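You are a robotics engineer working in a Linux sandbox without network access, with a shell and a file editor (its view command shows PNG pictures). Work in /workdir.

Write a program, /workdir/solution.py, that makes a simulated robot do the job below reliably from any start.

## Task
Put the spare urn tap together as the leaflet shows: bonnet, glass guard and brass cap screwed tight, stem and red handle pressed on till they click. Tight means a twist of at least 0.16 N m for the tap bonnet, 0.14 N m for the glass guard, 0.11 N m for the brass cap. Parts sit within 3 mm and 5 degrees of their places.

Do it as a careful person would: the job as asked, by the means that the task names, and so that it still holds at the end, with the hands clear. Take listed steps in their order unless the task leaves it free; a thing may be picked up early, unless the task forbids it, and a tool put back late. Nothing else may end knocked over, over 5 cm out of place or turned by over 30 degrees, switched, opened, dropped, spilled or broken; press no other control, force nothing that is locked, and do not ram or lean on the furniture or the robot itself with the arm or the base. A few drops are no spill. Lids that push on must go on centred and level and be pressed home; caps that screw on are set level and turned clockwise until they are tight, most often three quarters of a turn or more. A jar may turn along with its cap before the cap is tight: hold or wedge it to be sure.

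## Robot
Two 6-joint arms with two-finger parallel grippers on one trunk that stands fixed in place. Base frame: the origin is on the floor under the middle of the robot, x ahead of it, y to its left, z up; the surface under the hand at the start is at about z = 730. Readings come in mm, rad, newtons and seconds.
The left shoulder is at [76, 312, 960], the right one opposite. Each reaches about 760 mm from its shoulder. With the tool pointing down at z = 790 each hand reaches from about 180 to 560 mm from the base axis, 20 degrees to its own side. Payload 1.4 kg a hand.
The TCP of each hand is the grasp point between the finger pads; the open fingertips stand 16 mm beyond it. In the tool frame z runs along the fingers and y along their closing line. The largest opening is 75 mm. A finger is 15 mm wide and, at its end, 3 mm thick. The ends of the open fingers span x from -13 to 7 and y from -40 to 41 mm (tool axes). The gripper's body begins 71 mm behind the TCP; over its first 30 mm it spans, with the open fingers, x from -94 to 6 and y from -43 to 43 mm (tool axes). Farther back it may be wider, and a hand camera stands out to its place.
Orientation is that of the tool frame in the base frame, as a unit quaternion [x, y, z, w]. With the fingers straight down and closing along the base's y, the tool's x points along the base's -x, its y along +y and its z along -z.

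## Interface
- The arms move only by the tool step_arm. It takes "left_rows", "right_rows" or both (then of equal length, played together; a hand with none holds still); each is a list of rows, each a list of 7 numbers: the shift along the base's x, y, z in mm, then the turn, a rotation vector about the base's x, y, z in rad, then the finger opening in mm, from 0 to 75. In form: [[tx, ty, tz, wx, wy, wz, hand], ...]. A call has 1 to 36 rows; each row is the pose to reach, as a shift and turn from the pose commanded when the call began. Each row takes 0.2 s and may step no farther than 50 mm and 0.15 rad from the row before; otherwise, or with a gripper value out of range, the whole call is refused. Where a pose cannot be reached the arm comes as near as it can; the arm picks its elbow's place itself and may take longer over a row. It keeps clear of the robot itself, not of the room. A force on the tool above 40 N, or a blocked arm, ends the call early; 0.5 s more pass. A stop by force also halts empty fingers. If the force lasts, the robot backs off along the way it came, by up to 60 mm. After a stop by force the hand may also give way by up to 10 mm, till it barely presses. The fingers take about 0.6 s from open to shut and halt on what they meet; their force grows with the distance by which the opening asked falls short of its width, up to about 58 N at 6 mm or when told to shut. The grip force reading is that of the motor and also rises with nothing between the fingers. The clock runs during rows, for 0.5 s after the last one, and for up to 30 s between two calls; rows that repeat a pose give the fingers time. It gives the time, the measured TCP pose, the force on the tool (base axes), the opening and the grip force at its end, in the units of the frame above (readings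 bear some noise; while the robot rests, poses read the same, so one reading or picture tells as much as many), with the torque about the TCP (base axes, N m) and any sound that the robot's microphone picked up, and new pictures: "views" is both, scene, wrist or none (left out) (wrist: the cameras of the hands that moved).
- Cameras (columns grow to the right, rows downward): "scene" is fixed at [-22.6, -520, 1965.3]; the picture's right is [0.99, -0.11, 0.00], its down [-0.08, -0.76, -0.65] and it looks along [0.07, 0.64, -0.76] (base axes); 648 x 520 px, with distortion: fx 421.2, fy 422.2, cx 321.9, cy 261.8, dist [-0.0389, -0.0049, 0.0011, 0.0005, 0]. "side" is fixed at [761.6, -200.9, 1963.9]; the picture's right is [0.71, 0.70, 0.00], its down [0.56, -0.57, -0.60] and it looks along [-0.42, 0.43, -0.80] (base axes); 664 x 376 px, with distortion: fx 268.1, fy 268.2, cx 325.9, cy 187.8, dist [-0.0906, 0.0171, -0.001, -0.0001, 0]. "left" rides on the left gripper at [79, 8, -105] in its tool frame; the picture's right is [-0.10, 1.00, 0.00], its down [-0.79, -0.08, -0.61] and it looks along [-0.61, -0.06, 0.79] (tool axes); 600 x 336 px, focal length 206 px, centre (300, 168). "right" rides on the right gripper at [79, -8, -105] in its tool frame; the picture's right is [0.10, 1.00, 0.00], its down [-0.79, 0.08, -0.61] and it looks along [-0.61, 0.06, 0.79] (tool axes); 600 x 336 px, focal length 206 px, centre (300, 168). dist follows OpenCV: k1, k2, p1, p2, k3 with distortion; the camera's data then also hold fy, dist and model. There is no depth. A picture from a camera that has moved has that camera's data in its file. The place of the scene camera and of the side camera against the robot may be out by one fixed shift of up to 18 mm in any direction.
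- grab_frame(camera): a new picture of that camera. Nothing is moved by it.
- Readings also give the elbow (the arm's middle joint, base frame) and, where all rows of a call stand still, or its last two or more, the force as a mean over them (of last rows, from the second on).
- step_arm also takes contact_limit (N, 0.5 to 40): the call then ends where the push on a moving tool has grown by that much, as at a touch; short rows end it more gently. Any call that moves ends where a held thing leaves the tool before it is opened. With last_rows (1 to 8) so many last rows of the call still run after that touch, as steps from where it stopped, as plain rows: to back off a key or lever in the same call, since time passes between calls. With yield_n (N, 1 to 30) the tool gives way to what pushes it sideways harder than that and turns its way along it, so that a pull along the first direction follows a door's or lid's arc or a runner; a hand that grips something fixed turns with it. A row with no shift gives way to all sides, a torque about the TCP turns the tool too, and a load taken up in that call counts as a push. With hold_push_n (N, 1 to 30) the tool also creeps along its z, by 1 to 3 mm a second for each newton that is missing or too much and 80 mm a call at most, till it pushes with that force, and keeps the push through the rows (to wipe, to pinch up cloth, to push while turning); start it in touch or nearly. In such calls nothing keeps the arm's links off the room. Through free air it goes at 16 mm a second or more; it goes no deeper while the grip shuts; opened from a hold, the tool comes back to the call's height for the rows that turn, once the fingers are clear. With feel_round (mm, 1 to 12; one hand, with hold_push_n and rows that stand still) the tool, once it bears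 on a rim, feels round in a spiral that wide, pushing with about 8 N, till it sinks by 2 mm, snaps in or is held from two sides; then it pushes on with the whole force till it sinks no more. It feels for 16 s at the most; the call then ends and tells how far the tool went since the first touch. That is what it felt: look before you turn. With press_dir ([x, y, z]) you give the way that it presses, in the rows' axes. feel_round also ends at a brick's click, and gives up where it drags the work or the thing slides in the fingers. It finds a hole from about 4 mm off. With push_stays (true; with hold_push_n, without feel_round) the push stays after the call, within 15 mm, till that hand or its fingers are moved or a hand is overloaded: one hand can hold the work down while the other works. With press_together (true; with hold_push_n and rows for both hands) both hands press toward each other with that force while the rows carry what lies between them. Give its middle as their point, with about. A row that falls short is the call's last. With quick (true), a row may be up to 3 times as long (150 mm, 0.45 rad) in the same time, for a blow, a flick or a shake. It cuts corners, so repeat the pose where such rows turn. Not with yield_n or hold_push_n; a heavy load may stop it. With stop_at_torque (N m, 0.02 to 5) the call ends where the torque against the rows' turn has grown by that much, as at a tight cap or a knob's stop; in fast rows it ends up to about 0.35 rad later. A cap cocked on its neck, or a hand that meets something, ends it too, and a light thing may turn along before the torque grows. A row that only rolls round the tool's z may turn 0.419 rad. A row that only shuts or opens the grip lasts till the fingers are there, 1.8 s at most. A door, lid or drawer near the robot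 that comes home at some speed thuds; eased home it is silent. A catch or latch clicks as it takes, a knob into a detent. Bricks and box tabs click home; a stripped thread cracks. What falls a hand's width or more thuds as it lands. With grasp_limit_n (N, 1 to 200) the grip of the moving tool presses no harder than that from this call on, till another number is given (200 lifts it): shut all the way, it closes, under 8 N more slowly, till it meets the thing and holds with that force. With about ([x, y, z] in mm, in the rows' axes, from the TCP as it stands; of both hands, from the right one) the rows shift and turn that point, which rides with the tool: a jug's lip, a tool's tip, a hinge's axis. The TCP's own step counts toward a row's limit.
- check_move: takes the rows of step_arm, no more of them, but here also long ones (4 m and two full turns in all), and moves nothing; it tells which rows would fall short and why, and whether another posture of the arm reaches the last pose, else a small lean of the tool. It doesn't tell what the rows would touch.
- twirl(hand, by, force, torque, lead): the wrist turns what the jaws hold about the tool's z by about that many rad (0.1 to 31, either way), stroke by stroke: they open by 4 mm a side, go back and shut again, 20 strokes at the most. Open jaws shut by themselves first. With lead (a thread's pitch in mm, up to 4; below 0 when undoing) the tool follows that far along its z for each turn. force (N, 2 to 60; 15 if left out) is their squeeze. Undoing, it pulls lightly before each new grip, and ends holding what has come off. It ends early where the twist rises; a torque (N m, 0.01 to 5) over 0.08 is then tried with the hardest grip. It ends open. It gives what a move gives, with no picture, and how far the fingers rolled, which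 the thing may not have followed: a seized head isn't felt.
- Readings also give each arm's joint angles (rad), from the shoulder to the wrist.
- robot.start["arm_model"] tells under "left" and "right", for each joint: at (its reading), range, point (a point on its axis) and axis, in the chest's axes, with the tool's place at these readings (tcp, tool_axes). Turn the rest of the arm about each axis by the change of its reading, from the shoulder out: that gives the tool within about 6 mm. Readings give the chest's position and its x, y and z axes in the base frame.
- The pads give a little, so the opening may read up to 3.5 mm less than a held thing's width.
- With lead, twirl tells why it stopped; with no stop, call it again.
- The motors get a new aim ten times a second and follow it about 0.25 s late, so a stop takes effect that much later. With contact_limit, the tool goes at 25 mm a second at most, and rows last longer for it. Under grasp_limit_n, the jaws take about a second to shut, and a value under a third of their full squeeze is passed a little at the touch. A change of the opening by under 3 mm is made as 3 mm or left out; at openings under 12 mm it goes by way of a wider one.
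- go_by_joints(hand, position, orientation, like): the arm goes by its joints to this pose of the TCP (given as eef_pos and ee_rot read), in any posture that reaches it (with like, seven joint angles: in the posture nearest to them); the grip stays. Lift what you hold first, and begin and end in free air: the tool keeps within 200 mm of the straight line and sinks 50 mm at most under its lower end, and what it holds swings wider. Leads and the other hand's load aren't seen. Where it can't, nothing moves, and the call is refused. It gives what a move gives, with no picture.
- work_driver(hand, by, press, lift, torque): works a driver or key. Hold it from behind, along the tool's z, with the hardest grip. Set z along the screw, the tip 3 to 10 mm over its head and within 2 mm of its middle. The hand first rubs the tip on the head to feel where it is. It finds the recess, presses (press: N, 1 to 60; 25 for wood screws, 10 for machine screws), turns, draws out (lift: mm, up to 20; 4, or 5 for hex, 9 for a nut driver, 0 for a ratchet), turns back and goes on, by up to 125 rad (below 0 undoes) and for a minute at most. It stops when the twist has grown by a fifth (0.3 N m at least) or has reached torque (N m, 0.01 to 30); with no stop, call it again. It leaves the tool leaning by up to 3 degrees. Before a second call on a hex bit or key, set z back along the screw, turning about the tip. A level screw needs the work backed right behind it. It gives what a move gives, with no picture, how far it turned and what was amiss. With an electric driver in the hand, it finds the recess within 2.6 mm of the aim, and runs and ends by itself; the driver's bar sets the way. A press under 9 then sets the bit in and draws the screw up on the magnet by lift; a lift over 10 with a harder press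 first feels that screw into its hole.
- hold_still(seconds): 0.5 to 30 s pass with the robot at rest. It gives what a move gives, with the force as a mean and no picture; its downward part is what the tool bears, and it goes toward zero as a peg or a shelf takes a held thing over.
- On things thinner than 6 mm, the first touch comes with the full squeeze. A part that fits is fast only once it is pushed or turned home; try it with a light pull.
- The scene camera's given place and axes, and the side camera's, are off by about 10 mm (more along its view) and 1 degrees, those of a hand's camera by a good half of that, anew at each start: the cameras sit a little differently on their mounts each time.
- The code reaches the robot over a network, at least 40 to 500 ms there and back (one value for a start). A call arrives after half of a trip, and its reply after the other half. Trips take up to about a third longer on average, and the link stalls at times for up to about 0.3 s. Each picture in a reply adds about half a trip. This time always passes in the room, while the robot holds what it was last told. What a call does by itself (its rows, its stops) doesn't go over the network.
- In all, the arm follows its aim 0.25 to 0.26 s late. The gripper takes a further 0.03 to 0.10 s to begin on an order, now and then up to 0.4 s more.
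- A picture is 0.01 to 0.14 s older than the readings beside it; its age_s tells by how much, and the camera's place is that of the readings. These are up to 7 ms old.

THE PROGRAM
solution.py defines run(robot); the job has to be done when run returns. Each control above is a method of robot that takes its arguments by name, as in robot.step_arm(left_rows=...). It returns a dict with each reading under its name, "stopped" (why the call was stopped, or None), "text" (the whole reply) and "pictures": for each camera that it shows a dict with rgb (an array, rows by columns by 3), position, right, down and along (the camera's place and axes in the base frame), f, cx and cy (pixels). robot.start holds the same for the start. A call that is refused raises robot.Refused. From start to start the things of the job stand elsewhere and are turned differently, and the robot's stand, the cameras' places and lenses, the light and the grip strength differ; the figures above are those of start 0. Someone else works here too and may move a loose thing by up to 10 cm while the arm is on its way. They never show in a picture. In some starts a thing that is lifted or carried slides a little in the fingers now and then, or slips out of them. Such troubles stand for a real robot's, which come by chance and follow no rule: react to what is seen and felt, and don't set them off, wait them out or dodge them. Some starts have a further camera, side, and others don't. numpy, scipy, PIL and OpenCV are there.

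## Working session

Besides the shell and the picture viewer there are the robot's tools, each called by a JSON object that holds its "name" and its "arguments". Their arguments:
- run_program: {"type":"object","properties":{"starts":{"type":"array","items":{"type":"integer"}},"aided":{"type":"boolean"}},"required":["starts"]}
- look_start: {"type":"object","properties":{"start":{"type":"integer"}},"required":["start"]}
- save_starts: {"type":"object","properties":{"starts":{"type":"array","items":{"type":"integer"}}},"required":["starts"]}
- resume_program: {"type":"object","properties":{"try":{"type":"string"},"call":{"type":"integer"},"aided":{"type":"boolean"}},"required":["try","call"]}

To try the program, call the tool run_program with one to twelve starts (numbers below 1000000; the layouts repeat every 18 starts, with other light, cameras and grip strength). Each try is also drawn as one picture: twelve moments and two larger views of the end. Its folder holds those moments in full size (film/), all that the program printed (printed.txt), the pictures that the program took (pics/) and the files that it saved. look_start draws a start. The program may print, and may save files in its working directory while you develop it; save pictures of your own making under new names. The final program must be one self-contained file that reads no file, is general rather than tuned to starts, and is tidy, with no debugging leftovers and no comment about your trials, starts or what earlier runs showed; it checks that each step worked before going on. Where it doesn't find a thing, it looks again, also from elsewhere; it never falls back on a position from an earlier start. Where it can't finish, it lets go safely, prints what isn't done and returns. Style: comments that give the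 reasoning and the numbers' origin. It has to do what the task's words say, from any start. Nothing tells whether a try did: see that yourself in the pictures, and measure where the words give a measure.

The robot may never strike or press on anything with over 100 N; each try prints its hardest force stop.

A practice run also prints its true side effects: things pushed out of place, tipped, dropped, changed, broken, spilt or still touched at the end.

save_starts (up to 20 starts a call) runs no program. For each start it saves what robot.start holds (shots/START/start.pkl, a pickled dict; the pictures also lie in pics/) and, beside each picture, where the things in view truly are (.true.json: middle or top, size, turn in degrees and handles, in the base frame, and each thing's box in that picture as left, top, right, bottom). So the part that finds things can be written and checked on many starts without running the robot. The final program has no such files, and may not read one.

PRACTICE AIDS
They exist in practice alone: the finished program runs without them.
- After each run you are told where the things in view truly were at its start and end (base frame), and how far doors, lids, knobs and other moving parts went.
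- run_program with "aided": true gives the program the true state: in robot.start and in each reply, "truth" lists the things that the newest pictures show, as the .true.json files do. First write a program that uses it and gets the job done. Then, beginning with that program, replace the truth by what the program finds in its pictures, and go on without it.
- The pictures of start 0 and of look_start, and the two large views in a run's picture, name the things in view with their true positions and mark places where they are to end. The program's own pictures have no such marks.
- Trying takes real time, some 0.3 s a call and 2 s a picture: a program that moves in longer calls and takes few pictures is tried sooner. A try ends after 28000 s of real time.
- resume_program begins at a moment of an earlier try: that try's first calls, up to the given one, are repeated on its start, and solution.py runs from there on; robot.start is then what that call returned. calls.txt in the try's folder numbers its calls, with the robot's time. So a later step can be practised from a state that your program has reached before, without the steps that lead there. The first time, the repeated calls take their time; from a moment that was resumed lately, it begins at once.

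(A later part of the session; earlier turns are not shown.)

```bash
cd /workdir && cat src/c_vision.py src/d_kinematics.py src/e_world.py
```

```text
# ----------------------------------------------------------------------------------------------
# Pictures, and the fitting of known shapes to the edges in them
# ----------------------------------------------------------------------------------------------
def ramp(value, low, high):
    return np.clip((value - low) / (high - low), 0, 1)


def sample(image, uv):
    uv = uv.astype(np.float32)
    return cv2.remap(image, uv[..., 0], uv[..., 1], cv2.INTER_LINEAR,
                     borderMode=cv2.BORDER_REPLICATE)


class View:
    """One picture of a hand's camera, with the pose that it was taken from."""

    def __init__(self, picture, T):
        self.T, self.f = T, picture["f"]
        self.centre = np.array([picture["cx"], picture["cy"]]) - 0.5
        rgb = np.asarray(picture["rgb"], np.float32)
        self.size = np.array(rgb.shape[1::-1])
        self.image = cv2.GaussianBlur(rgb, (0, 0), 0.6) / self.grey_of(rgb)
        self.screens = []  # (shape, pose) of what may hide things in this picture
        self.maps = {}

    @staticmethod
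    def grey_of(rgb):
        """The colour of the grey table, which shows this camera's cast and brightness."""
        pixels = cv2.blur(rgb, (5, 5))[2::4, 2::4].reshape(-1, 3) + 1
        pixels = pixels[pixels.max(1) < 1.45 * pixels.min(1)]
        light = pixels.sum(1)
        bright = pixels[light >= np.percentile(light, 60)]
        return np.median(bright, 0).astype(np.float32)

    def project(self, points):
        local = (points - self.T[:3, 3]) @ self.T[:3, :3]
        return self.centre + self.f * local[..., :2] / np.maximum(local[..., 2:], 1)

    def ray(self, uv):
        flat = (np.asarray(uv, float) - self.centre) / self.f
        return np.concatenate([flat, np.ones_like(flat[..., :1])], -1) @ self.T[:3, :3].T

    def on_level(self, uv, z):
        ray = self.ray(uv)
        return self.T[:3, 3] + ray * (z - self.T[2, 3]) / np.minimum(ray[..., 2:], -1e-3)

    def within(self, uv, margin):
        return ((uv >= margin) & (uv <= self.size - 1 - margin)).all(-1)

    def overlap(self, shape, T, other, place):
        """Whether two shapes' bounding balls meet as seen from here."""
        a, b = T[:3, 3] - self.T[:3, 3], place[:3, 3] - self.T[:3, 3]
        sines = np.array([shape.radius / norm(a), other.radius / norm(b)])
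        return sines.max() > 0.95 or angle(a, b) < np.arcsin(sines).sum()

    def open_to(self, points, but=None):
        """Whether each point is in the picture and behind none of the screens."""
        eye = self.T[:3, 3]
        clear = self.within(self.project(points), 2) & ((points - eye) @ self.T[:3, 2] > 20)
        for screen, place in self.screens:
            if clear.any() and screen is not but:
                back = inv(place)
                clear[clear] = screen.first_hit(carry(back, eye), carry(back, points[clear])) > 1
        return clear

    @cached_property
    def tones(self):
        """Per pixel: brightness (the lit table is 1), warmth log(r/b) and greenness."""
        r, g, b = cv2.split(cv2.GaussianBlur(self.image, (0, 0), 0.5) + 0.06)
        return (r + g + b) / 3 - 0.06, np.log(r / b), np.log(g * g / (r * b)) / 2

    @cached_property
    def on_board(self):
        """1 where a board lies behind the pixel."""
        mask = np.zeros(self.image.shape[:2], np.uint8)
        for shape, T in self.screens:
            if shape in BOARDS:
                corners = carry(T, shape.solids[0][1])
                if ((corners - self.T[:3, 3]) @ self.T[:3, 2]).min() > 10:
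                    outline = cv2.convexHull((16 * self.project(corners)).astype(np.int32))
                    cv2.fillConvexPoly(mask, outline, 1, shift=4)
        return cv2.erode(mask, None, iterations=2).astype(np.float32)

    @cached_property
    def against_table(self):
        """Per pixel: how much brighter (as a share) and warmer it is than the table around."""
        light, warm, green = self.tones
        table = (light > 0.4) & (abs(warm) < 0.15) & (abs(green) < 0.04) & (self.on_board == 0)
        table = cv2.erode(table.astype(np.float32), None, iterations=2)
        share = cv2.blur(table, (71, 71)) + 0.01
        level = (cv2.blur(table * light, (71, 71)) + 0.01) / share
        return light / level - 1, cv2.GaussianBlur(warm, (0, 0), 1) - cv2.blur(
            table * warm, (71, 71)) / share

    def likeness(self, material):
        """For each pixel, from 0 to 1, how well its colour suits the material."""
        if material not in self.maps:
            self.maps = dict(list(self.maps.items())[-3:])  # each takes a megabyte
            self.maps[material] = self.rate(material, *self.tones).astype(np.float32)
        return self.maps[material]

    def rate(self, material, light, warm, green):
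        """The limits lie between the tones of each material and those of table and boards."""
        neutral = ramp(-abs(warm), -0.6, -0.3)
        if material == "blue":
            return ramp(-warm, 0.3, 0.6)
        if material == "green":
            return (ramp(-light, -1.0, -0.8) * ramp(-abs(warm), -0.4, -0.25)
                    * ramp(green, 0.018, 0.06))
        if material == "finger":
            return ramp(-light, -0.7, -0.25) * neutral
        if material == "black":
            return ramp(-light, -0.6, -0.2) * neutral * ramp(-green, -0.07, -0.02)
        if material == "white":  # a little brighter and creamier than the table
            lift, tint = self.against_table
            return ramp(light, 0.3, 0.5) * ramp(-abs(warm), -0.4, -0.15) * np.maximum(
                self.on_board, ramp(tint + lift / 5, 0.015, 0.06))
        if material == "brass":
            return ramp(warm, 0.15, 0.7) * ramp(green, 0.0, 0.1)
        if material == "red":
            return ramp(warm, 0.1, 0.6) * ramp(-green, 0.02, 0.12)
        if material == "orange":
            return ramp(warm, 0.1, 0.7) * ramp(-green, -0.02, 0.04)
        if material == "glass":
            return (ramp(light, 0.45, 0.7) * ramp(green, 0.025, 0.07) * ramp(warm, -0.7, -0.4)
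                    * ramp(-warm, -0.15, 0))
        # Chrome is less blue than a board, and bluer or more streaky than the table.
        steep = norm(np.dstack([cv2.Sobel(self.image, cv2.CV_32F, 1 - k, k, scale=1 / 8)
                                for k in (0, 1)]), axis=2)
        streaks = cv2.morphologyEx(steep, cv2.MORPH_CLOSE, np.ones((5, 5)))
        streaks = ramp(cv2.erode(streaks, None, iterations=2), 0.015, 0.05)
        return ramp(warm, -0.7, -0.4) * ramp(-warm, -0.4, -0.2) * ramp(-abs(green), -0.1, -0.05) * (
            np.maximum.reduce([self.on_board, streaks, ramp(-self.against_table[1], 0.04, 0.11)]))


class Edges:
    """Points along those edges of a shape at pose T that a view can see."""

    def __init__(self, shape, T, view, most=260, creases=True):
        eye = carry(inv(T), view.T[:3, 3])
        front = np.einsum("ejk,ek->ej", shape.faces, eye - shape.ends[:, 0]) > 0
        rim = front[:, 0] != front[:, 1]
        ahead = (carry(inv(view.T) @ T, shape.ends)[..., 2] > 15).all(1)
        chosen = np.flatnonzero(ahead & (rim | (front[:, 0] & shape.sharp & creases)))
        ends = view.project(carry(T, shape.ends[chosen]))
        run = ends[:, 1] - ends[:, 0]
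        length = norm(run, axis=1) + 1e-9
        total = np.cumsum(length)
        self.step = max(1.5, length.sum() / most)
        marks = np.arange(self.step / 2, length.sum() - 1e-6, self.step)
        k = np.searchsorted(total, marks)
        edge = chosen[k]
        back = ((total[k] - marks) / length[k])[:, None]
        points = shape.ends[edge, 1] * (1 - back) + shape.ends[edge, 0] * back
        out = np.cross(shape.ends[edge, 1] - shape.ends[edge, 0], points - eye)
        out *= (np.sign((out * shape.faces[edge].sum(1)).sum(1) + 1e-9)
                / (norm(out, axis=1) + 1e-9))[:, None]
        hit = shape.first_hit(eye, points + 0.3 * out)
        depth = norm(points - eye, axis=1)
        outer = np.isinf(hit)
        # Where two solids merely abut, their end faces give no edge in the picture.
        buried = shape.distance(points + 0.2 * shape.faces[edge, 0] - 0.1 * shape.faces[edge, 1]
                                ) < 0
        buried |= shape.distance(points + 0.2 * shape.faces[edge, 1] - 0.1 * shape.faces[edge, 0]
                                 ) < 0
        keep = ((1 - hit) * depth < 1.5) & ~buried & (outer | creases)
        self.outline = (keep & outer).sum() * self.step
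        world, out = carry(T, points), out @ T[:3, :3].T
        uv = view.project(world)
        keep &= view.within(uv, 3)
        for screen, place in view.screens:
            if screen is not shape and keep.any() and view.overlap(shape, T, screen, place):
                back = inv(place)
                for side in (-2.5, 2.5):  # pixels: an edge needs a little room on both sides
                    beside = world[keep] + out[keep] * (side * depth[keep, None] / view.f)
                    keep[keep] = screen.first_hit(carry(back, view.T[:3, 3]),
                                                  carry(back, beside)) > 1
        self.points, self.uv, self.outer = world[keep], uv[keep], outer[keep]
        self.kinds, self.owners = shape.kinds[edge[keep]], shape.owners[edge[keep]]
        normal = out[keep] @ view.T[:3, :2]
        self.normals = normal / (norm(normal, axis=1, keepdims=True) + 1e-9)
        self.shape, self.view = shape, view

    def measure(self, reach):
        """Offset (px, outward) and strength (0 to 1) of the best picture edge near each point."""
        view, half = self.view, int(2 * reach) + 5
        offsets = np.arange(-half, half + 1) / 2
        line = self.uv[:, None] + offsets[:, None] * self.normals[:, None]
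        along = self.normals[:, None, ::-1] * [1, -1]
        colour = sum(sample(view.image, line + s * along) for s in (-1, 0, 1)) / 3
        steep = norm(colour[:, 2:] - colour[:, :-2], axis=2)
        like = np.zeros(line.shape[:2])
        least = np.zeros((len(line), 1))
        for kind in np.unique(self.kinds):
            material, these = self.shape.materials[kind], self.kinds == kind
            like[these] = sample(view.likeness(material), line[these])
            least[these] = 0.5 if material in ("chrome", "white", "glass") else 0.04
        inside, outside = like[:, :-8], like[:, 8:]
        before, mid, after = steep[:, 2:-4], steep[:, 3:-3], steep[:, 4:-2]
        suits = np.where(self.outer[:, None], least + (1 - least) * ramp(inside - outside, 0, 0.35),
                         0.6 * np.maximum(inside, outside))
        strength = suits * mid ** 2 / (mid ** 2 + 0.07 ** 2) * ((mid >= before) & (mid > after))
        merit = strength * mid ** 0.3 * np.exp(-0.5 * (offsets[4:-4] / (0.7 * reach)) ** 2)
        at = np.arange(len(line)), merit.argmax(1)
        bend = np.minimum(before[at] - 2 * mid[at] + after[at], -1e-9)
        return (offsets[4:-4][at[1]] + np.clip((before[at] - after[at]) / bend / 4, -0.3, 0.3),
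                strength[at])

    def slopes(self, origin):
        """How each point's offset changes with a twist of the shape about origin."""
        view = self.view
        local = (self.points - view.T[:3, 3]) @ view.T[:3, :3]
        rate = np.c_[self.normals, -(self.normals * local[:, :2]).sum(1) / local[:, 2]]
        rate = (rate * view.f / local[:, 2:]) @ view.T[:3, :3].T
        return np.c_[rate, np.cross(self.points - origin, rate)]


def all_round(normals, shares):
    """The mean of shares along an outline, made low if some direction has none: a stripe on
    something else suits two sides of a part, but not its ends."""
    if not len(normals):
        return 0.0
    slack = 0.04 * len(normals) * np.eye(2)
    return np.sqrt(np.linalg.det(normals.T @ (normals * shares[:, None]) + shares.mean() * slack)
                   / np.linalg.det(normals.T @ normals + slack))


class Fit:
    """The pose of a shape that best explains the edges in some views.

    prior and doubt (columns of twists) say where it is expected. reaches are the distances in
    pixels over which edges are sought, round by round. Each view may be off the others by play
    (mm). The results are T; poses, the same as each view has it; support, the share of the
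    visible outline that lies on picture edges; seen, the visible share of the outline; and
    information, the inverse covariance that the pictures alone give."""

    def __init__(self, shape, views, prior, doubt, start=None, reaches=(5, 3, 2, 1.5, 1.5),
                 most=260, play=0.0):
        self.T = prior if start is None else start
        self.support, self.seen, self.good = 0.0, 0.0, False
        stiffness = np.linalg.inv(doubt @ doubt.T + np.diag([1e-4] * 3 + [1e-8] * 3))
        give = spread(play, play / 4) ** 2
        slips = np.zeros((len(views), 6))
        for reach in reaches:
            trust, found, visible, whole = min(1, (2 / reach) ** 2), 0.0, 1e-9, 1e-9
            H, g = np.zeros((len(views), 6, 6)), np.zeros((len(views), 6))
            for k, view in enumerate(views):
                T = moved(self.T, slips[k])
                edges = Edges(shape, T, view, most, creases=reach <= 3)
                whole += edges.outline
                if len(edges.uv) < 6:
                    continue
                offset, strength = edges.measure(reach)
                J = edges.slopes(T[:3, 3])
                # Edge errors are about 0.4 px and hang together over some 6 px of outline.
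                weight = trust * strength * min(1, edges.step / 6) / 0.4 ** 2
                weight /= (1 + (offset / (0.6 * reach)) ** 2) ** 2
                own = J.T @ (J * weight[:, None])
                damp = np.linalg.inv(np.eye(6) + own @ give)
                H[k], g[k] = damp @ own, damp @ (J.T @ (weight * offset) + own @ slips[k])
                shares = strength * np.exp(-0.5 * offset ** 2)
                length = edges.outer.sum() * edges.step
                found += length * all_round(edges.normals[edges.outer], shares[edges.outer])
                visible += length
            step = np.linalg.solve(H.sum(0) + stiffness,
                                   g.sum(0) + stiffness @ twist_to(self.T, prior))
            self.T, slips = moved(self.T, step), (g - H @ step) @ give
            self.support, self.seen = found / visible, visible / whole
            self.information, self.pull = H.sum(0), (g - H @ step).sum(0)
        self.poses = {view: moved(self.T, slip) for view, slip in zip(views, slips)}


def misfits(shape, poses, view):
    """How badly a shaded drawing of the shape at each pose matches the picture (a logarithm).

    Outlines alone hardly tell a part's two ends apart; holes, steps and chamfers do. The colour
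    is taken to depend smoothly on the surface's direction, and is fitted for each pose."""
    outlines = [view.project(carry(T, shape.hull)) for T in poses]
    low = np.maximum(np.vstack(outlines).min(0) - 6, 0).astype(int)
    high = np.minimum(np.vstack(outlines).max(0) + 7, view.size).astype(int)
    if (high - low).min() < 16:
        return np.zeros(len(poses))
    width, height = high - low
    uv = np.mgrid[0:height:0.5, 0:width:0.5][::-1].reshape(2, -1).T + low - 0.25
    eye, rays = view.T[:3, 3], view.ray(uv)
    drawings = []
    for T in poses:
        origin, ways = carry(inv(T), eye), rays @ T[:3, :3]
        depth = shape.first_hit(origin, origin + ways)
        hit = np.isfinite(depth)
        points = origin + depth[hit, None] * ways[hit]
        normal = np.stack([shape.distance(points + 0.3 * way) - shape.distance(points - 0.3 * way)
                           for way in np.eye(3)], 1) / 0.6
        hole = sum((abs(points[:, 2:] - z) < 0.05) * (norm(points[:, :2], axis=1)[:, None] < radius)
                   for z, radius in shape.mouths) + 0 * points[:, :1]
        terms = np.zeros((len(uv), 13), np.float32)
        terms[hit] = np.c_[0 * hole + 1, (1 - hole) * np.c_[
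            normal, normal * normal[:, [1, 2, 0]], normal ** 2], hole, hole * points[:, :2] / 5]
        drawings.append(np.dstack([cv2.GaussianBlur(term.reshape(height, 2, width, 2).mean((1, 3)),
                                                    (0, 0), 0.9) for term in terms.T]))
    picture = view.image[low[1]:high[1], low[0]:high[0]]
    zone = np.max([drawing[..., 0] for drawing in drawings], axis=0) > 0.03
    behind = cv2.inpaint(np.clip(picture * 150, 0, 255).astype(np.uint8), zone.astype(np.uint8), 3,
                         cv2.INPAINT_NS) / 150
    rows, columns = np.nonzero(zone)
    near = norm(poses[0][:3, 3] - eye) - shape.radius / 2
    rays = view.ray(np.c_[columns, rows] + low)
    zone[zone] = view.open_to(eye + rays * near / norm(rays, axis=1)[:, None], shape)
    errors = []
    for T, drawing in zip(poses, drawings):
        terms, weight = drawing[zone], np.ones((zone.sum(), 1))
        colours = picture[zone] - (1 - terms[:, :1]) * behind[zone]
        for _ in range(3):  # highlights count for less
            shades = np.linalg.solve(terms.T @ (weight * terms) + 1e-3 * np.eye(13),
                                     terms.T @ (weight * colours))
            error = np.hypot(norm(terms @ shades - colours, axis=1), 0.03)
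            weight = 0.03 / error[:, None]
        errors.append(np.log(error.sum() + 1))
        # A true hole that faces the camera shows a quarter of its rim or more as an edge.
        edges = Edges(shape, T, view)
        rim = edges.owners >= len(shape.solids)
        if rim.sum() > 5:
            offset, strength = edges.measure(1.5)
            shown = (strength * np.exp(-0.5 * (offset / 0.8) ** 2))[rim].mean()
            errors[-1] += 6 * (T[:3, 2] @ unit(T[:3, 3] - eye)) ** 2 * (0.25 - shown)
    return np.array(errors)


def hole_misfit(shape, T, view):
    """Evidence against a pose of the white seat from the end that faces the camera. Its hole is
    darker than the rim by a quarter or more; its closed end is no darker in the middle."""
    (z, radius), toward = shape.mouths[0], T[:3, 2] @ unit(view.T[:3, 3] - T[:3, 3])
    centres = box(range(-2, 3), range(-2, 3), np.sign(toward) * z + np.array([-1.5, 0, 1.5]))
    middle, rim = (sample(view.tones[0], view.project(carry(T, centres[:, None] + lathe(
        [(0, r)], sides=8)))) + 0.01 for r in (0.4 * radius, radius + 2.3))
    darker = np.log(np.sort(rim)[:, 1] / middle.mean(1)).max()
    shown = view.open_to(carry(T, centres[::6]), shape).all()
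    return 5 * np.clip(0.12 - darker, -0.2, 0.2) * np.sign(toward) * shown * ramp(abs(toward), 0.2, 0.5)
# ----------------------------------------------------------------------------------------------
# Kinematics. The numbers are those of robot.start["arm_model"], with the joints counted about
# +z, +y, +y, +y, +z and +x of the arm stretched out ahead.
# ----------------------------------------------------------------------------------------------
UPPER_ARM, FOREARM = np.array([0, 0, 264.0]), np.array([245.0, 0, 60])
SHOULDER_OUT, WRIST_LINK, WRIST_TO_TCP = 20.0, 74.0, np.array([44, 0, 166.25])
TOOL_AT_REST = np.array([[0, 0, 1.0], [0, 1, 0], [-1, 0, 0]])
JOINT_LOW = np.array([-2.5, -1.53, 0.03, -1.535, -1.535, -2.059])
JOINT_HIGH = np.array([2.5, 2.059, 3.05, 1.535, 1.535, 2.059])
JOINT_STIFFNESS = 1e3 * np.array([330, 330, 330, 13.5, 13.5, 11])  # N mm per rad, from pushing
ECCENTRIC = np.array([0.45, 0.45, 0.45, 0.15, 0.15, 0.15])  # degrees, once per turn of a joint


def facing(azimuth, tilt=0.0, roll=0.0):
    """Tool axes: fingers down, raised by tilt toward azimuth, with the camera under them."""
    return turn(azimuth * Z) @ turn(-tilt * Y) @ np.diag([-1.0, 1, -1]) @ turn(roll * Z)


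class Chain:
    def __init__(self, base):
        self.base = base
        # The readings are truest with the tool pointing down ahead of the shoulder.
        self.usual = self.joint_twists(self.solve(pose(base + [400, 0, -130], facing(0))))[0]
        self.usual[3:] = 0

    def forward(self, q):
        """The tool's pose, and a point on and the direction of each joint's axis."""
        links = (SHOULDER_OUT * X, UPPER_ARM, FOREARM, WRIST_LINK * X, 0 * X, 0 * X)
        R, p, points, axes = np.eye(3), self.base, [], []
        for value, axis, link in zip(q - [0, 0, np.pi / 2, 0, 0, 0], (Z, Y, Y, Y, Z, X), links):
            points.append(p)
            axes.append(R @ axis)
            R = R @ turn(value * axis)
            p = p + R @ link
        R = R @ TOOL_AT_REST
        return pose(p + R @ WRIST_TO_TCP, R), np.array(points), np.array(axes)

    def solve(self, T, strict=True):
        """Joint angles for one tool pose or a stack of them. Where that is out of reach they are
        NaN, or if not strict, those with the wrist drawn in till the elbow is bent by 18 degrees."""
        wrist = T[..., :3, 3] - T[..., :3, :3] @ WRIST_TO_TCP - self.base
        swivel = np.arctan2(wrist[..., 1], wrist[..., 0])
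        c, s = np.cos(swivel)[..., None], np.sin(swivel)[..., None]
        R = T[..., :3, :3] @ TOOL_AT_REST.T
        out, side, up = c * R[..., 0, :] + s * R[..., 1, :], c * R[..., 1, :] - s * R[..., 0, :], \
            R[..., 2, :]
        pitch = np.arctan2(-up[..., 0], out[..., 0])
        yaw, roll = np.arcsin(np.clip(side[..., 0], -1, 1)), np.arctan2(-side[..., 2], side[..., 1])
        r = np.hypot(wrist[..., 0], wrist[..., 1]) - SHOULDER_OUT - WRIST_LINK * np.cos(pitch)
        z = wrist[..., 2] + WRIST_LINK * np.sin(pitch)
        a, b = norm(UPPER_ARM), norm(FOREARM)
        cosine = (r * r + z * z - a * a - b * b) / (2 * a * b)
        bend = np.arccos(np.where(abs(cosine) < 1, cosine, np.nan) if strict
                         else np.clip(cosine, -1, 0.95))
        shoulder = np.arctan2(r, z) - np.arctan2(b * np.sin(bend), a + b * np.cos(bend))
        elbow = bend + np.arctan2(FOREARM[2], FOREARM[0])
        return np.stack([swivel, shoulder, elbow, pitch - shoulder - elbow + np.pi / 2, yaw, roll],
                        -1)

    @staticmethod
    def room(q):
        """The least angle left to a joint's end, or to an elbow too straight to steer by."""
        low = np.maximum(JOINT_LOW, [-9, -9, 0.55, -9, -1.3, -9])
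        high = np.minimum(JOINT_HIGH, [9, 9, 2.8, 9, 1.3, 9])
        return np.nan_to_num(np.minimum(q - low, high - q).min(-1), nan=-1.0)

    def joint_twists(self, q):
        """The tool's twist for one degree at each joint, and the hand's weight on each joint."""
        T, points, axes = self.forward(q)
        weight_at = points[4] + 50 * T[:3, 2]
        load = (np.cross(weight_at - points, -Z) * axes).sum(1) / [1, 400, 400, 100, 100, 100]
        return np.c_[np.cross(axes, T[:3, 3] - points), axes].T * DEG, load

    def pressing(self, T, point, force):
        """The order that makes the tool, at rest at T, press down on a point with this force."""
        q = self.solve(T, strict=False)
        _, points, axes = self.forward(q)
        torques = (np.cross(point - points, -force * Z) * axes).sum(1)
        return self.forward(q + torques / JOINT_STIFFNESS)[0]

    def leverage(self, T, point):
        """The lever (mm) that a vertical push on a point has on the wrist's joints."""
        _, points, axes = self.forward(self.solve(T, strict=False))
        return norm((np.cross(point - points, Z) * axes).sum(1)[3:])

    def error_twists(self, T):
        """The ways in which the true tool may be off its reading T, as columns of twists.

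        Each column is one standard deviation (mm, degrees) of what the cameras measure on arms
        of this kind."""
        q = self.solve(T, strict=False)
        joints, load = self.joint_twists(q)
        return np.c_[
            joints * [0.1, 0.1, 0.1, 1, 1, 1],  # a joint's zero is off
            (joints - self.usual) * [0.05, 0.3, 0.3, 2.4, 0.7, 0.8],  # ditto, but the TCP is true
            (joints * load)[:, 1:5] * [0.8, 0.4, 0.3, 0.9],  # sag under the hand's weight
            (joints * np.tanh(10 * load))[:, 3:5] * [1.1, 0.3],  # play, taken up by that weight
            joints * np.sin(q) * ECCENTRIC, joints * np.cos(q) * ECCENTRIC,
            spread(1.2, 0.3, T[:3, :3]),  # the gripper's seat on the wrist
            lever(T[:3, 3] - self.base) @ spread([0.5, 0.5, 3], 0.7)]  # the arm's, at the table
# ----------------------------------------------------------------------------------------------
# What is known about the bench. The readings of the arms are off by up to 20 mm and 6 degrees,
# so one Kalman filter estimates those errors together with the poses of all things.
# ----------------------------------------------------------------------------------------------
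class World:
    def __init__(self):
        self.mean, self.cov = np.zeros(0), np.zeros((0, 0))
        self.things = []

    def claim(self, count):
        """Room in the state for more unknowns, each with a deviation of 1."""
        first = len(self.mean)
        self.mean = np.r_[self.mean, np.zeros(count)]
        self.cov = block_diag(self.cov, np.eye(count))
        return slice(first, first + count)

    def fade(self, slot, kept, doubt):
        """Keeps only a share of what is known of six unknowns, and adds new doubt to them."""
        self.mean[slot] *= kept
        self.cov[slot] *= kept
        self.cov[:, slot] *= kept
        self.cov[slot, slot] += doubt @ doubt.T

    @staticmethod
    def between(thing, other):
        """How the twist of a thing against another depends on the state."""
        return thing.slopes - lever(thing.T[:3, 3] - other.T[:3, 3]) @ other.slopes

    def doubt(self, thing, other):
        J = self.between(thing, other)
        values, vectors = np.linalg.eigh(J @ self.cov @ J.T)
        return vectors * np.sqrt(np.maximum(values, 0))

    def fit(self, thing, view, start=None):
        """Fits a thing in a view, seeking as widely as its doubt asks for."""
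        doubt = self.doubt(thing, view.camera)
        wander = np.hypot(norm(doubt[:3].T @ view.T[:3, :2], 2),
                          norm(doubt[3:], 2) * thing.shape.radius)
        pixels = 2.5 * wander * view.f / norm(thing.place - view.T[:3, 3])
        reaches = [r for r in (24, 17, 12, 9, 7, 5, 4) if r < pixels] + [3, 2, 1.5, 1.5]
        return Fit(thing.shape, [view], thing.T, doubt, start, reaches)

    def learn(self, thing, camera, fit, own=False):
        """Takes a fit into the state."""
        sight = thing.T[:3, 3] - camera.T[:3, 3]
        far, shape = norm(sight), thing.shape
        # Edges lie some 0.2 px off with light and blur. That tells most on the distance, which
        # comes from the size in the picture (f is 206 px).
        slim = np.ptp(shape.corners[:, 0]) / 2
        across, along = far / 800, far * far / 1000 / slim
        if own:  # what a hand's own camera sees in the hand is off in the same way every time
            along *= 4
        floor = spread([across, across, along], 0.08 + np.array([along / 2, along / 2, across])
                       / shape.radius / DEG, swing(Z, sight))
        damp = np.linalg.inv(np.eye(6) + fit.information @ floor @ floor.T)
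        H = damp @ fit.information
        pull = damp @ (fit.pull + fit.information @ twist_to(thing.T, fit.T))
        J = self.between(thing, camera)
        shared = self.cov @ J.T
        gain = shared @ np.linalg.inv(np.eye(6) + H @ J @ shared)
        self.mean += gain @ pull
        self.cov -= gain @ H @ shared.T
        self.cov = (self.cov + self.cov.T) / 2
        for each in self.things:
            each.local = moved(each.local, self.mean[each.slot])
            self.mean[each.slot] = 0


class Thing:
    """Something with an estimated pose T. It rides on its holder, or else stays in the room."""

    def __init__(self, world, name, shape):
        self.world, self.name, self.shape = world, name, shape
        self.slot = world.claim(6)
        self.holder, self.local, self.known = None, np.eye(4), False
        self.leads = []  # other places where it may be
        world.things.append(self)

    @property
    def T(self):
        return self.local if self.holder is None else self.holder.T @ self.local

    @property
    def place(self):
        return self.T[:3, 3]

    @property
    def own_axes(self):
        """Turns a twist in the holder's axes into one in the base's."""
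        return np.eye(6) if self.holder is None else np.kron(np.eye(2), self.holder.T[:3, :3])

    @property
    def slopes(self):
        J = np.zeros((6, len(self.world.mean)))
        if self.holder is not None:
            J = lever(self.place - self.holder.place) @ self.holder.slopes
        J[:, self.slot] += self.own_axes
        return J

    def put(self, T, doubt, holder=None):
        """Forgets where it was."""
        self.holder, self.known = holder, True
        self.local = T if holder is None else inv(holder.T) @ T
        self.world.fade(self.slot, 0, self.own_axes.T @ doubt)

    def loosen(self, doubt):
        """It may have moved by so much."""
        self.world.fade(self.slot, 1, self.own_axes.T @ doubt)

    def mark(self, other):
        """Stays where another thing is now, and shares its doubt."""
        J, cov = other.slopes, self.world.cov
        self.local, rows = other.T, J @ cov
        cov[self.slot], cov[:, self.slot] = rows, rows.T
        cov[self.slot, self.slot] = rows @ J.T
```

```bash
cd /workdir && cat src/f_arm.py src/g_bench.py
```

```text
# ----------------------------------------------------------------------------------------------
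# An arm: where its tool truly is, and how to bring it somewhere
# ----------------------------------------------------------------------------------------------
TOUCH = 3.2  # N upward; the joints' friction makes up to 2.5 N of that reading


class Trouble(Exception):
    """A step did not work."""


class Blocked(Trouble):
    """An arm could not get somewhere."""


def off_beam(corners):
    """The gap to the beam that bears the shoulders; its front edge is at x = 165, z = 890."""
    return np.maximum(corners[..., 0] - 165, corners[..., 2] - 890).min(-1)


def read_pose(reply, side):
    return pose(reply[side + "_eef_pos"], Rotation.from_quat(reply[side + "_ee_rot"]).as_matrix())


def camera_pose(picture):
    axes = np.array([picture["right"], picture["down"], picture["along"]]).T
    return pose(picture["position"], Rotation.from_matrix(axes).as_matrix())


def line(A, B, step=25, swing_step=0.1):
    """Poses along the straight way from A to B, without A."""
    twist = twist_to(A, B)
    count = int(max(norm(twist[:3]) / step, norm(twist[3:]) / swing_step) + 0.999) or 1
    return [moved(A, twist * k / count) for k in range(1, count + 1)]


class Arm:
    UNEVEN = spread(0.8, 0.15)  # what the error model leaves over, from posture to posture

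    def __init__(self, bench, side):
        self.bench, self.world, self.side = bench, bench.world, side
        start = bench.robot.start
        self.sign = 1 if side == "left" else -1
        first, second = start["arm_model"][side]["point"][:2]
        self.chain = Chain(np.array(start["chest position"]) + [first[0], first[1], second[2]])
        self.aim = self.reading = read_pose(start, side)
        self.model = self.world.claim(self.chain.error_twists(self.reading).shape[1])
        self.rest = self.world.claim(6)
        self.world.fade(self.rest, 0, self.UNEVEN)
        self.ordered = 75.0
        self.note(start)
        self.camera = Thing(self.world, "camera", None)
        mount = self.T @ inv(self.reading) @ camera_pose(start["pictures"][side])
        self.camera.put(mount, spread([3.5, 3.5, 8], 0.35, mount[:3, :3]), self)

    def note(self, reply):
        reading = read_pose(reply, self.side)
        twist = twist_to(self.reading, reading)
        kept = np.exp(-norm(twist[:3]) / 80 - norm(twist[3:]) / (25 * DEG))
        self.world.fade(self.rest, kept, np.sqrt(1 - kept ** 2) * self.UNEVEN)
        self.reading, self.errors = reading, self.chain.error_twists(reading)
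        self.opening = reply[self.side + "_opening"]
        self.force = np.array(reply[self.side + "_force"])
        self.torque = np.array(reply[self.side + "_torque"])

    @property
    def T(self):
        mean = self.world.mean
        return moved(self.reading, self.errors @ mean[self.model] + mean[self.rest])

    @property
    def place(self):
        return self.T[:3, 3]

    @property
    def slopes(self):
        J = np.zeros((6, len(self.world.mean)))
        J[:, self.model], J[:, self.rest] = self.errors, np.eye(6)
        return J

    @property
    def shape(self):
        return gripper(round(2 * self.opening) / 2)

    @property
    def load(self):
        """The parts in this hand."""
        return [part for part in self.bench.parts.values() if part.holder is self]

    def error_at(self, reading):
        mean = self.world.mean
        return self.chain.error_twists(reading) @ mean[self.model] + mean[self.rest]

    def reading_at(self, T):
        """What the arm will read when its tool is truly at T."""
        reading = T
        for _ in range(3):
            reading = moved(T, -self.error_at(reading))
        return reading

    def room(self, T):
        return self.chain.room(self.chain.solve(self.reading_at(T)))

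    def azimuth(self, point):
        return heading(point - self.chain.base)

    def play(self, aims, opening=None, **options):
        """Sends poses, in the terms of the readings, as rows. Returns the last reply."""
        self.ordered = self.ordered if opening is None else float(np.clip(opening, 0, 75))
        # 20 rows of 0.14 rad stay under half a turn, beyond which rotation vectors jump.
        while True:
            twists = [twist_to(self.aim, aim) for aim in aims[:36]]
            count = next((k for k, t in enumerate(twists) if norm(t[3:]) > 2), len(twists))
            rows = [[*map(float, twist), self.ordered] for twist in twists[:count]]
            reply = self.bench.call("step_arm", **{self.side + "_rows": rows}, **options)
            self.aim, aims = aims[count - 1], aims[count:]
            reply["short"] = self.side + " hand out of reach" in reply["text"] and self.astray()
            if reply["stopped"] or reply["short"]:
                self.aim, aims = self.reading, []  # the robot takes back the rest of the order
            for arm in self.bench.arms:
                arm.check_load(arm is self and "left the tool" in (reply["stopped"] or ""))
            if not aims:
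                return reply

    def check_load(self, felt):
        """Notices that a part has slipped out; even the stem keeps the fingers 6 mm apart."""
        for part in self.load:
            if felt or self.opening < 3:
                self.bench.lose(part)
                raise Trouble(f"the {part.name} slipped out of the hand")

    def astray(self):
        """Whether the tool is farther from its order than friction leaves it in free air."""
        lag = twist_to(self.aim, self.reading)
        return norm(lag[:3]) > 6 or norm(lag[3:]) > 2 * DEG

    def grip(self, opening, force=200):
        self.play([self.aim], opening, grasp_limit_n=force)

    def sweep(self, A, B):
        """Poses from A to B with all joints turning evenly, without A."""
        first, last = self.chain.solve(np.array([A, B]), strict=False)
        for count in range(1, 200):
            way = [self.chain.forward(q)[0] for q in np.linspace(first, last, count + 1)]
            steps = np.array([twist_to(*pair) for pair in zip(way, way[1:])])
            if norm(steps[:, :3], axis=1).max() < 40 and norm(steps[:, 3:], axis=1).max() < 0.12:
                return way[1:-1] + [B]

    def slide(self, T, step=20, opening=None, **options):
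        """Goes straight to the true pose T."""
        return self.play(line(self.aim, self.reading_at(T), step), opening, **options)

    def correct(self, T, **options):
        """Adds to the order what the tool lacks to be at the true pose T."""
        return self.play(line(self.aim, moved(self.aim, twist_to(self.T, T)), 5, 0.05), **options)

    def settle(self, T):
        """The joints stick and slip, so each small move ends some 0.7 mm beside its aim. Moves
        are made till one happens to end right over or under T."""
        for _ in range(8):
            error = twist_to(self.T, T)
            if norm(error[:2]) < 0.5 and norm(error[3:]) < 0.7 * DEG:
                return
            self.correct(shifted(T, -0.5 * error[2] * Z))

    def glide(self, T, step=3.0, touch=TOUCH):
        """Goes straight to T in short moves, each of which makes up for the one before. Returns
        whether it got there, rather than touching something below on the way."""
        for point in line(self.T, T, step) + [T] * 2:
            if norm(self.place - T[:3, 3]) < 0.6:
                break
            if self.correct(point)["stopped"]:
                raise Trouble(f"the {self.side} arm was stopped")
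            if self.force[2] > touch:
                return False
        return True

    def sink(self, T, step, push):
        """Goes straight down to T, unless that takes more than this push. Near a touch only the
        height is ordered: sideways orders would pile up, and then flick the tool aside."""
        touched = np.inf
        for _ in range(int((self.place[2] - T[2, 3]) / step) + 12):
            left = self.place[2] - T[2, 3]
            if left < 0.6 or self.force[2] > push:
                break
            if self.force[2] > TOUCH:
                touched = self.place[2]
            if self.place[2] > touched - 2:
                self.play([shifted(self.aim, -1.2 * Z)])
            else:
                self.correct(shifted(T, max(0, left - step) * Z))
        return self.force[2] <= push

    def relax(self):
        """Stops pressing on what is below."""
        for _ in range(8):
            if self.force[2] < 2:
                return
            self.play([shifted(self.aim, 1.5 * Z)])

    def body(self, T):
        """Balls (x, y, z, radius) that cover the hand and the forearm."""
        joints = self.chain.forward(self.chain.solve(T, strict=False))[1]
        hand = [(-4, 0, 0, 30), (-25, 0, -40, 52), (-44, 0, -85, 62), (-44, 0, -150, 45),
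                (75, 0, -110, 34), (30, 0, -110, 25)]
        return np.vstack([np.c_[carry(T, np.array(hand)[:, :3]), np.array(hand)[:, 3]],
                          np.c_[np.linspace(joints[2], joints[3], 5), [48] * 5]])

    def apart(self, T, bodies):
        """The least gap between this arm at T and the balls of the other."""
        mine = self.body(T)
        return (norm(mine[:, None, :3] - bodies[:, :3], axis=2) - mine[:, 3:] - bodies[:, 3]).min()

    def clearance(self, T, opening, things, load=(), floor=TABLE + 30, above=0):
        """The least gap of the hand at T, and of its load, from things and from a floor that is
        high enough to spare parts whose place isn't known."""
        gap = np.inf
        for shape, place in [(bulk(round(opening)), T)] + [(p.shape, T @ p.local) for p in load]:
            corners = carry(place, shape.corners)
            gap = min(gap, corners[:, 2].min() - floor, off_beam(corners))
            low, high = corners.min(0) - 30, corners.max(0) + 30
            for thing in things:
                points = carry(thing.T, thing.shape.skin)
                points = points[((points > low) & (points < high)).all(1) & (points[:, 2] > above)]
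                if len(points):
                    gap = min(gap, shape.distance(carry(inv(place), points)).min())
                    if not above:
                        gap = min(gap, thing.shape.distance(carry(inv(thing.T), corners)).min())
        return gap

    def route(self, goal, rise):
        """Orders that lead up, across and down to goal, bent where a joint would pass its end."""
        def allowed(P):
            q = self.chain.solve(P, strict=False)
            return self.chain.forward(np.clip(q, JOINT_LOW + 0.07, JOINT_HIGH - 0.07))[0]

        level = min(self.aim[2, 3], goal[2, 3]) + rise
        A, B = (shifted(end, max(0, level - end[2, 3]) * Z) for end in (self.aim, goal))
        way = line(self.aim, A, 25) + self.sweep(allowed(A), allowed(B)) + line(B, goal, 25)
        return [allowed(P) for P in way[:-1]] + [goal]

    def free_route(self, T, opening):
        """The route to the true pose T that rises just high enough to touch nothing."""
        things, load, other = self.bench.obstacles(), self.load, self.bench.other(self)
        bodies, goal = other.body(other.T), self.reading_at(T)

        def gap(P):
            return min(self.clearance(P, opening, things, load), self.apart(P, bodies))

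        ends = [(end[:3, 3], gap(end)) for end in (moved(self.aim, self.error_at(self.aim)), T)]
        best, way = -10, None
        for rise in (0, 30, 60, 100, 150, 200, 260):
            aims = self.route(goal, rise)
            poses = [moved(aim, self.error_at(aim)) for aim in aims]
            # 15 mm to spare are wanted, but near its ends the way can't have much more than they.
            spare = min(gap(P) - min(15, *(there - 1 + norm(P[:3, 3] - end) / 4
                                           for end, there in ends)) for P in poses)
            if spare > best:
                best, way = spare, aims
            if spare > 0:
                break
        if way is None:
            raise Blocked(f"the {self.side} arm has no free way")
        return way

    def travel(self, T, opening=None):
        """Goes to the true pose T through free air; on from there, if a row falls short."""
        for _ in range(3):
            aims = [self.aim] + self.free_route(T, max(self.opening, opening or 0))
            reply = self.play(sum((line(*pair, 45, 0.14) for pair in zip(aims, aims[1:])), []),
                              opening)
            if reply["stopped"] or not reply["short"]:
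                break
        if reply["stopped"] or reply["short"]:
            raise Blocked(f"the {self.side} arm was stopped on its way")
        if self.astray():  # after a stop, the order isn't known exactly
            self.aim = self.reading
# ----------------------------------------------------------------------------------------------
# The bench: looking, and finding things
# ----------------------------------------------------------------------------------------------
def on_table(shift, rotation):
    """The doubt of a thing that can only slide and turn on the table."""
    return spread([shift, shift, 0.2], np.array([0.02, 0.02, rotation]))


def spots(views, material, size, level, count, middle, extent):
    """The poses at which a patch of this colour and size, at this height, suits the views."""
    cell = np.clip(min(size) / 6, 2, 4)
    xs, ys = (np.arange(-e, e, cell) + m for m, e in zip(middle, extent))
    grid = np.stack([*np.meshgrid(xs, ys), np.full((len(ys), len(xs)), level)], -1)
    votes, weights = 0, 0.4 if len(views) > 1 else 1e-3
    for view in views:
        coarse = view.open_to(grid[::2, ::2].reshape(-1, 3)).reshape(len(ys[::2]), -1)
        coarse = cv2.erode(coarse.astype(np.uint8), None)
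        weight = np.kron(coarse, np.ones((2, 2)))[:len(ys), :len(xs)] * (
            200 / norm(grid - view.T[:3, 3], axis=2)) ** 2
        votes = votes + weight * (sample(view.likeness(material), view.project(grid)) - 0.2)
        weights = weights + weight
    half = int(np.hypot(*size) / 2 / cell) + 5
    u, v = np.meshgrid(*[np.arange(-half, half + 1) * cell] * 2)
    yaws = np.arange(0, 180, 180 if size[0] == size[1] else 7.5) * DEG
    scores = []
    for yaw in yaws:
        beyond = np.maximum(abs(u * np.cos(yaw) + v * np.sin(yaw)) - size[0] / 2,
                            abs(v * np.cos(yaw) - u * np.sin(yaw)) - size[1] / 2)
        inside, rim = beyond <= 0, (beyond > 2) & (beyond < 10)
        scores.append(cv2.filter2D(votes / weights, -1, inside / inside.sum() - rim / rim.sum() / 2,
                                   borderType=cv2.BORDER_CONSTANT))
    scores, found = np.array(scores), []
    while len(found) < count and scores.max() > 0.1:
        k, row, column = np.unravel_index(scores.argmax(), scores.shape)
        found.append(pose(grid[row, column], turn(yaws[k] * Z)))
        scores[:, norm(grid - grid[row, column], axis=2) < max(0.6 * size[0], 15)] = 0
    return found


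class Bench:
    AREA = (485, 0), (265, 520)  # middle and half size of the table, as far as the hands reach

    def __init__(self, robot):
        self.robot, self.world = robot, World()
        self.stand = Thing(self.world, "stand", STAND)
        self.boards = [Thing(self.world, "board", shape) for shape in BOARDS]
        self.parts = {name: Thing(self.world, name, shape) for name, shape in PARTS.items()}
        self.arms = [Arm(self, side) for side in ("left", "right")]
        self.probe = Thing(self.world, "probe", None)
        self.cameras = [Thing(self.world, "view", None) for _ in range(16)]
        self.last_view, self.snaps = None, 0
        self.misses = 0  # pictures in a row that should show the stand but don't

    def call(self, control, **arguments):
        reply = getattr(self.robot, control)(**arguments)
        for arm in self.arms:
            arm.note(reply)
        self.snaps += reply["text"].partition("heard:")[2].partition("\n")[0].count("snap")
        return reply

    def other(self, arm):
        return self.arms[arm is self.arms[0]]

    def thing(self, name):
        return self.stand if name == "stand" else self.parts[name]

    def obstacles(self, *but):
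        return [thing for thing in [self.stand, *self.boards, *self.parts.values()]
                if thing.known and not isinstance(thing.holder, Arm) and thing not in but]

    def snap(self, arm):
        """A new picture. The filter goes on improving the poses of the last sixteen."""
        view = View(self.robot.grab_frame(camera=arm.side)["pictures"][arm.side], arm.camera.T)
        view.camera = self.cameras.pop(0)
        self.cameras.append(view.camera)
        view.camera.mark(arm.camera)
        view.arm = arm
        other = self.other(arm)
        view.hands = [(arm.shape, inv(arm.camera.local)),
                      (bulk(round(other.opening)), inv(view.T) @ other.T)]
        self.last_view = view
        return self.stage(view)

    def stage(self, view):
        """Brings a view's pose and screens up to date with the estimates."""
        view.T = view.camera.T
        view.screens = [(shape, view.T @ T) for shape, T in view.hands] + [
            (thing.shape, thing.T) for thing in [self.stand, *self.boards, *self.parts.values()]
            if thing.known]
        return view

    def sight(self, view, thing, least=0.4, starts=(None,)):
        """Learns from a thing's edges in a view, if they are where they can be."""
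        depth = carry(inv(self.stage(view).T), thing.place)[2]
        if not thing.known or depth < 40 or not view.within(
                view.project(thing.place), -view.f * thing.shape.radius / depth / 2):
            return Fit(thing.shape, [], thing.T, np.eye(6), reaches=())
        fit = max((self.world.fit(thing, view, start) for start in starts),
                  key=lambda fit: fit.support)
        fit.good = fit.support >= least and fit.seen >= 0.15
        if fit.good:
            self.world.learn(thing, view.camera, fit, thing.holder is view.arm)
        return fit

    def look(self, arm):
        """A picture, with its pose set right by the stand and the boards in it."""
        view = self.snap(arm)
        for thing in sorted([self.stand, *self.boards], key=lambda t: norm(t.place - arm.place)):
            fit = self.sight(view, thing)
            # In its right place, a fixture has a support of 0.4 or more.
            missed = fit.seen > 0.25 and fit.support < 0.25 and not self.find_fixture(
                view, thing, thing.place[:2], (130, 130))
            if thing is self.stand and (missed or fit.seen > 0.25):
                self.misses = missed * (self.misses + 1)
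        return self.stage(view)

    def calibrate(self, arm):
        """Finds the camera's seat on the hand from the outline of the fingers."""
        view = self.snap(arm)
        fingers = Thing(self.world, "fingers", Shape(finger_solids(arm.opening)))
        fingers.put(arm.T, spread(0.1, 0.02), arm)
        doubt = self.world.doubt(fingers, arm.camera)
        fits = []
        for depth in (-10, 0, 10):  # the seat is least sure along the line of sight
            start = shifted(arm.T, view.T[:3, 2] * depth)
            view.screens = [(Shape([PALM]), start)]
            fits.append(Fit(fingers.shape, [view], arm.T, doubt, start,
                            (20, 14, 10, 7, 5, 3.1, 3.1, 3.1)))
        fit = max(fits, key=lambda f: f.support)
        if fit.support > 0.4:
            self.world.learn(fingers, arm.camera, fit)
        return fit

    def viewpoint(self, arm, point, distance, azimuth, tilt, roll=0.0, off=18 * DEG, aside=0.0):
        """The tool's pose for seeing a point just beyond the fingertips, which are 33 degrees
        off the tool's z as seen from the camera."""
        R = facing(azimuth, tilt, roll)
        sight = turn(-off * Y) @ [0, np.sin(aside), np.cos(aside)]
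        return pose(point - R @ (distance * sight + arm.camera.local[:3, 3]), R)

    def vantages(self, arm, points, merit, ignored):
        """The tool's poses from which its camera sees these points, best first; merit rates the
        lines of sight."""
        middle, other, things = points.mean(0), self.other(arm), self.obstacles()
        bodies = other.body(other.T)
        tools = np.array([
            self.viewpoint(arm, middle, distance, arm.azimuth(middle) + azimuth * DEG, tilt * DEG,
                           aside=aside * DEG) for distance, azimuth, tilt, aside in
            product((150, 180, 220, 280), range(-75, 76, 15), range(-15, 70, 12), (-35, 0, 35))])
        sights = middle - (tools @ arm.camera.local)[:, :3, 3]
        scores = merit(sights / norm(sights, axis=1)[:, None]) / norm(sights, axis=1)
        scores *= ramp(arm.chain.room(arm.chain.solve(tools)), 0.1, 0.3)
        probe, checked = copy(self.last_view), set()
        while scores.max() > 0:
            k = scores.argmax()
            T = tools[k]
            if k in checked:
                scores[k] = 0
                yield T
            elif arm.apart(T, bodies) < 30 or arm.clearance(T, arm.opening, things) < 20:
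                scores[k] = 0
            else:
                probe.T = T @ arm.camera.local
                probe.screens = [(arm.shape, T), (bulk(round(other.opening)), other.T)] + [
                    (thing.shape, thing.T) for thing in things if thing not in ignored]
                scores[k] *= probe.open_to(points).mean() ** 2
                checked.add(k)

    def find_fixture(self, view, thing, middle, extent):
        """Seeks the stand or a board near its last place and by its plate's colour, and learns
        from the best fit. Returns whether it was found."""
        material, corners = thing.shape.solids[0]
        size, top = np.ptp(corners, axis=0)[:2], corners[:, 2].max()
        # The stand may face any way; the boards lie with their pegs as seen from the robot.
        guesses = [thing.T] * thing.known + [
            pose([*spot[:2, 3], TABLE], turn((wrap(heading(spot[:3, 0]), np.pi) + more) * Z))
            for spot in spots([view], material, size, TABLE + top, 1, middle, extent)
            for more in np.arange(4 if thing is self.stand else 1) * np.pi / 2]
        best, least = None, 0.45
        for guess in guesses:
            self.probe.put(guess, on_table(0, 0))
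            lean = self.world.doubt(self.probe, view.camera) * np.c_[[0, 0, 1, 1, 1, 0]]
            fit = Fit(thing.shape, [view], guess, np.c_[on_table(8, 4), lean],
                      reaches=(17, 12, 9, 7, 5, 4, 3, 2, 1.5, 1.5))
            if fit.support > least and fit.seen > 0.3:
                best, least = fit, fit.support
        if best is not None:
            thing.put(pose([*best.T[:2, 3], TABLE], turn(heading(best.T[:3, 0]) * Z)),
                      on_table(40, 10))
            self.world.learn(thing, view.camera, best)
            self.stage(view)
        return best is not None

    def mind_stand(self):
        if self.misses > 1:
            raise Trouble("the stand is not where it was")

    def ground(self, point):
        """The height of what a part at this point would rest on."""
        for fixture in [self.stand, *self.boards]:
            corners = fixture.shape.solids[0][1]
            if fixture.known and (abs(carry(inv(fixture.T), point)) < corners.max(0))[:2].all():
                return TABLE + corners[:, 2].max() + 0.2
        return TABLE

    def lose(self, part):
        """Gives up what is known of a part, but that it may have fallen from there."""
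        part.leads = [np.r_[part.place[:2], self.ground(part.place) + 10]]
        part.local, part.holder, part.known = part.T, None, False

    def guesses(self, part, views, middle, extent, count):
        """Poses in which a part may stand or lie, going by the colours in some views."""
        shape, material = part.shape, part.shape.materials[0]
        length, width = np.ptp(shape.corners[:, 2]), np.ptp(shape.corners[:, 0])
        slim = 2 * np.median(norm(shape.skin[:, :2], axis=1))
        squat = bool(length < 2.2 * width)
        ways = []
        for T in spots(views, material, (slim, slim) if squat else (length, slim),
                       TABLE + 6 + width / 2, count, middle, extent):
            yaws = np.arange(0, 360, 30) if squat else np.array([0, 180, -20, 200])
            lying = [T[:3, :3] @ turn(yaw * Z) for yaw in yaws * DEG]
            # The handle lies on its wide face, across which its x runs.
            ways += [(T, R @ turn(np.pi / 2 * Y) @ turn(np.pi / 2 * Z), width) for R in lying]
        for T in spots(views, material, (slim, slim), TABLE + 6 + length / 2,
                       count if squat else 2, middle, extent):
            leans = [turn(20 * DEG * turn(a * Z) @ X) for a in np.arange(0, 360, 90) * DEG]
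            ways += [(T, R, length) for R in [np.eye(3), turn(np.pi * X)] + leans * squat]
        poses = [pose([*T[:2, 3], self.ground(T[:3, 3]) + tall / 2], R) for T, R, tall in ways]
        return [T for T in poses if T[0, 3] < self.AREA[0][0] + self.AREA[1][0] and all(
            thing.shape.distance(carry(inv(thing.T), T[None, :3, 3]))[0] > 0
            for thing in self.obstacles(part))]

    def search(self, part, views, middle=AREA[0], extent=AREA[1], count=3):
        """Fits of a loose part in some views, best first."""
        part.known, was_known = False, part.known
        for view in views:
            self.stage(view)

        def fit(guess, start, fine=True):
            near = sorted((view for view in views if view.open_to(guess[None, :3, 3])[0]),
                          key=lambda view: norm(view.T[:3, 3] - guess[:3, 3]))[:2 + fine]
            reaches = (10,) * bool(part.shape.radius > 25) + (
                (6, 4, 3, 2, 2, 1.5, 1.5) if fine else (7, 5, 3))
            # A thing's turn about its own axis hardly shows, so that is left as guessed.
            found = Fit(part.shape, near, guess, spread(4, np.array([12, 12, 1]), guess[:3, :3]),
                        start, reaches, 150 if fine else 70, play=1.0)
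            found.guess = guess
            return found

        def rests(T):
            low = carry(T, part.shape.hull)[:, 2].min()
            return TABLE - 4 < low < self.ground(T[:3, 3]) + 12

        def best(fits, count):
            kept = []
            for found in sorted(fits, key=lambda found: -found.support):
                if found.seen > 0.4 and rests(found.T) and not any(
                        norm(found.T[:3, 3] - other.T[:3, 3]) < 2
                        and angle(found.T[:3, 2], other.T[:3, 2]) < 10 * DEG for other in kept):
                    kept.append(found)
            return kept[:count]

        guesses = self.guesses(part, views, middle, extent, count) + [part.T] * was_known
        rough = best([fit(guess, guess, fine=False) for guess in guesses], 5)
        # The ends may have been mixed up, or the fit may hang on an edge beside the true one.
        fits = best([fit(f.guess, f.T) for f in rough]
                    + [fit(f.T @ FLIP, f.T @ FLIP) for f in rough[:2]]
                    + [fit(f.guess, shifted(f.T, 5 * way)) for f in rough[:2] for way in (Z, -Z)], 8)
        fits += [fit(T, shifted(T, along * T[:3, 2])) for f in fits[:1] for T in (f.T, f.T @ FLIP)
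                 for along in np.array([-0.12, 0, 0.12]) * part.shape.radius]
        part.known = was_known
        return best(fits, 8)
```

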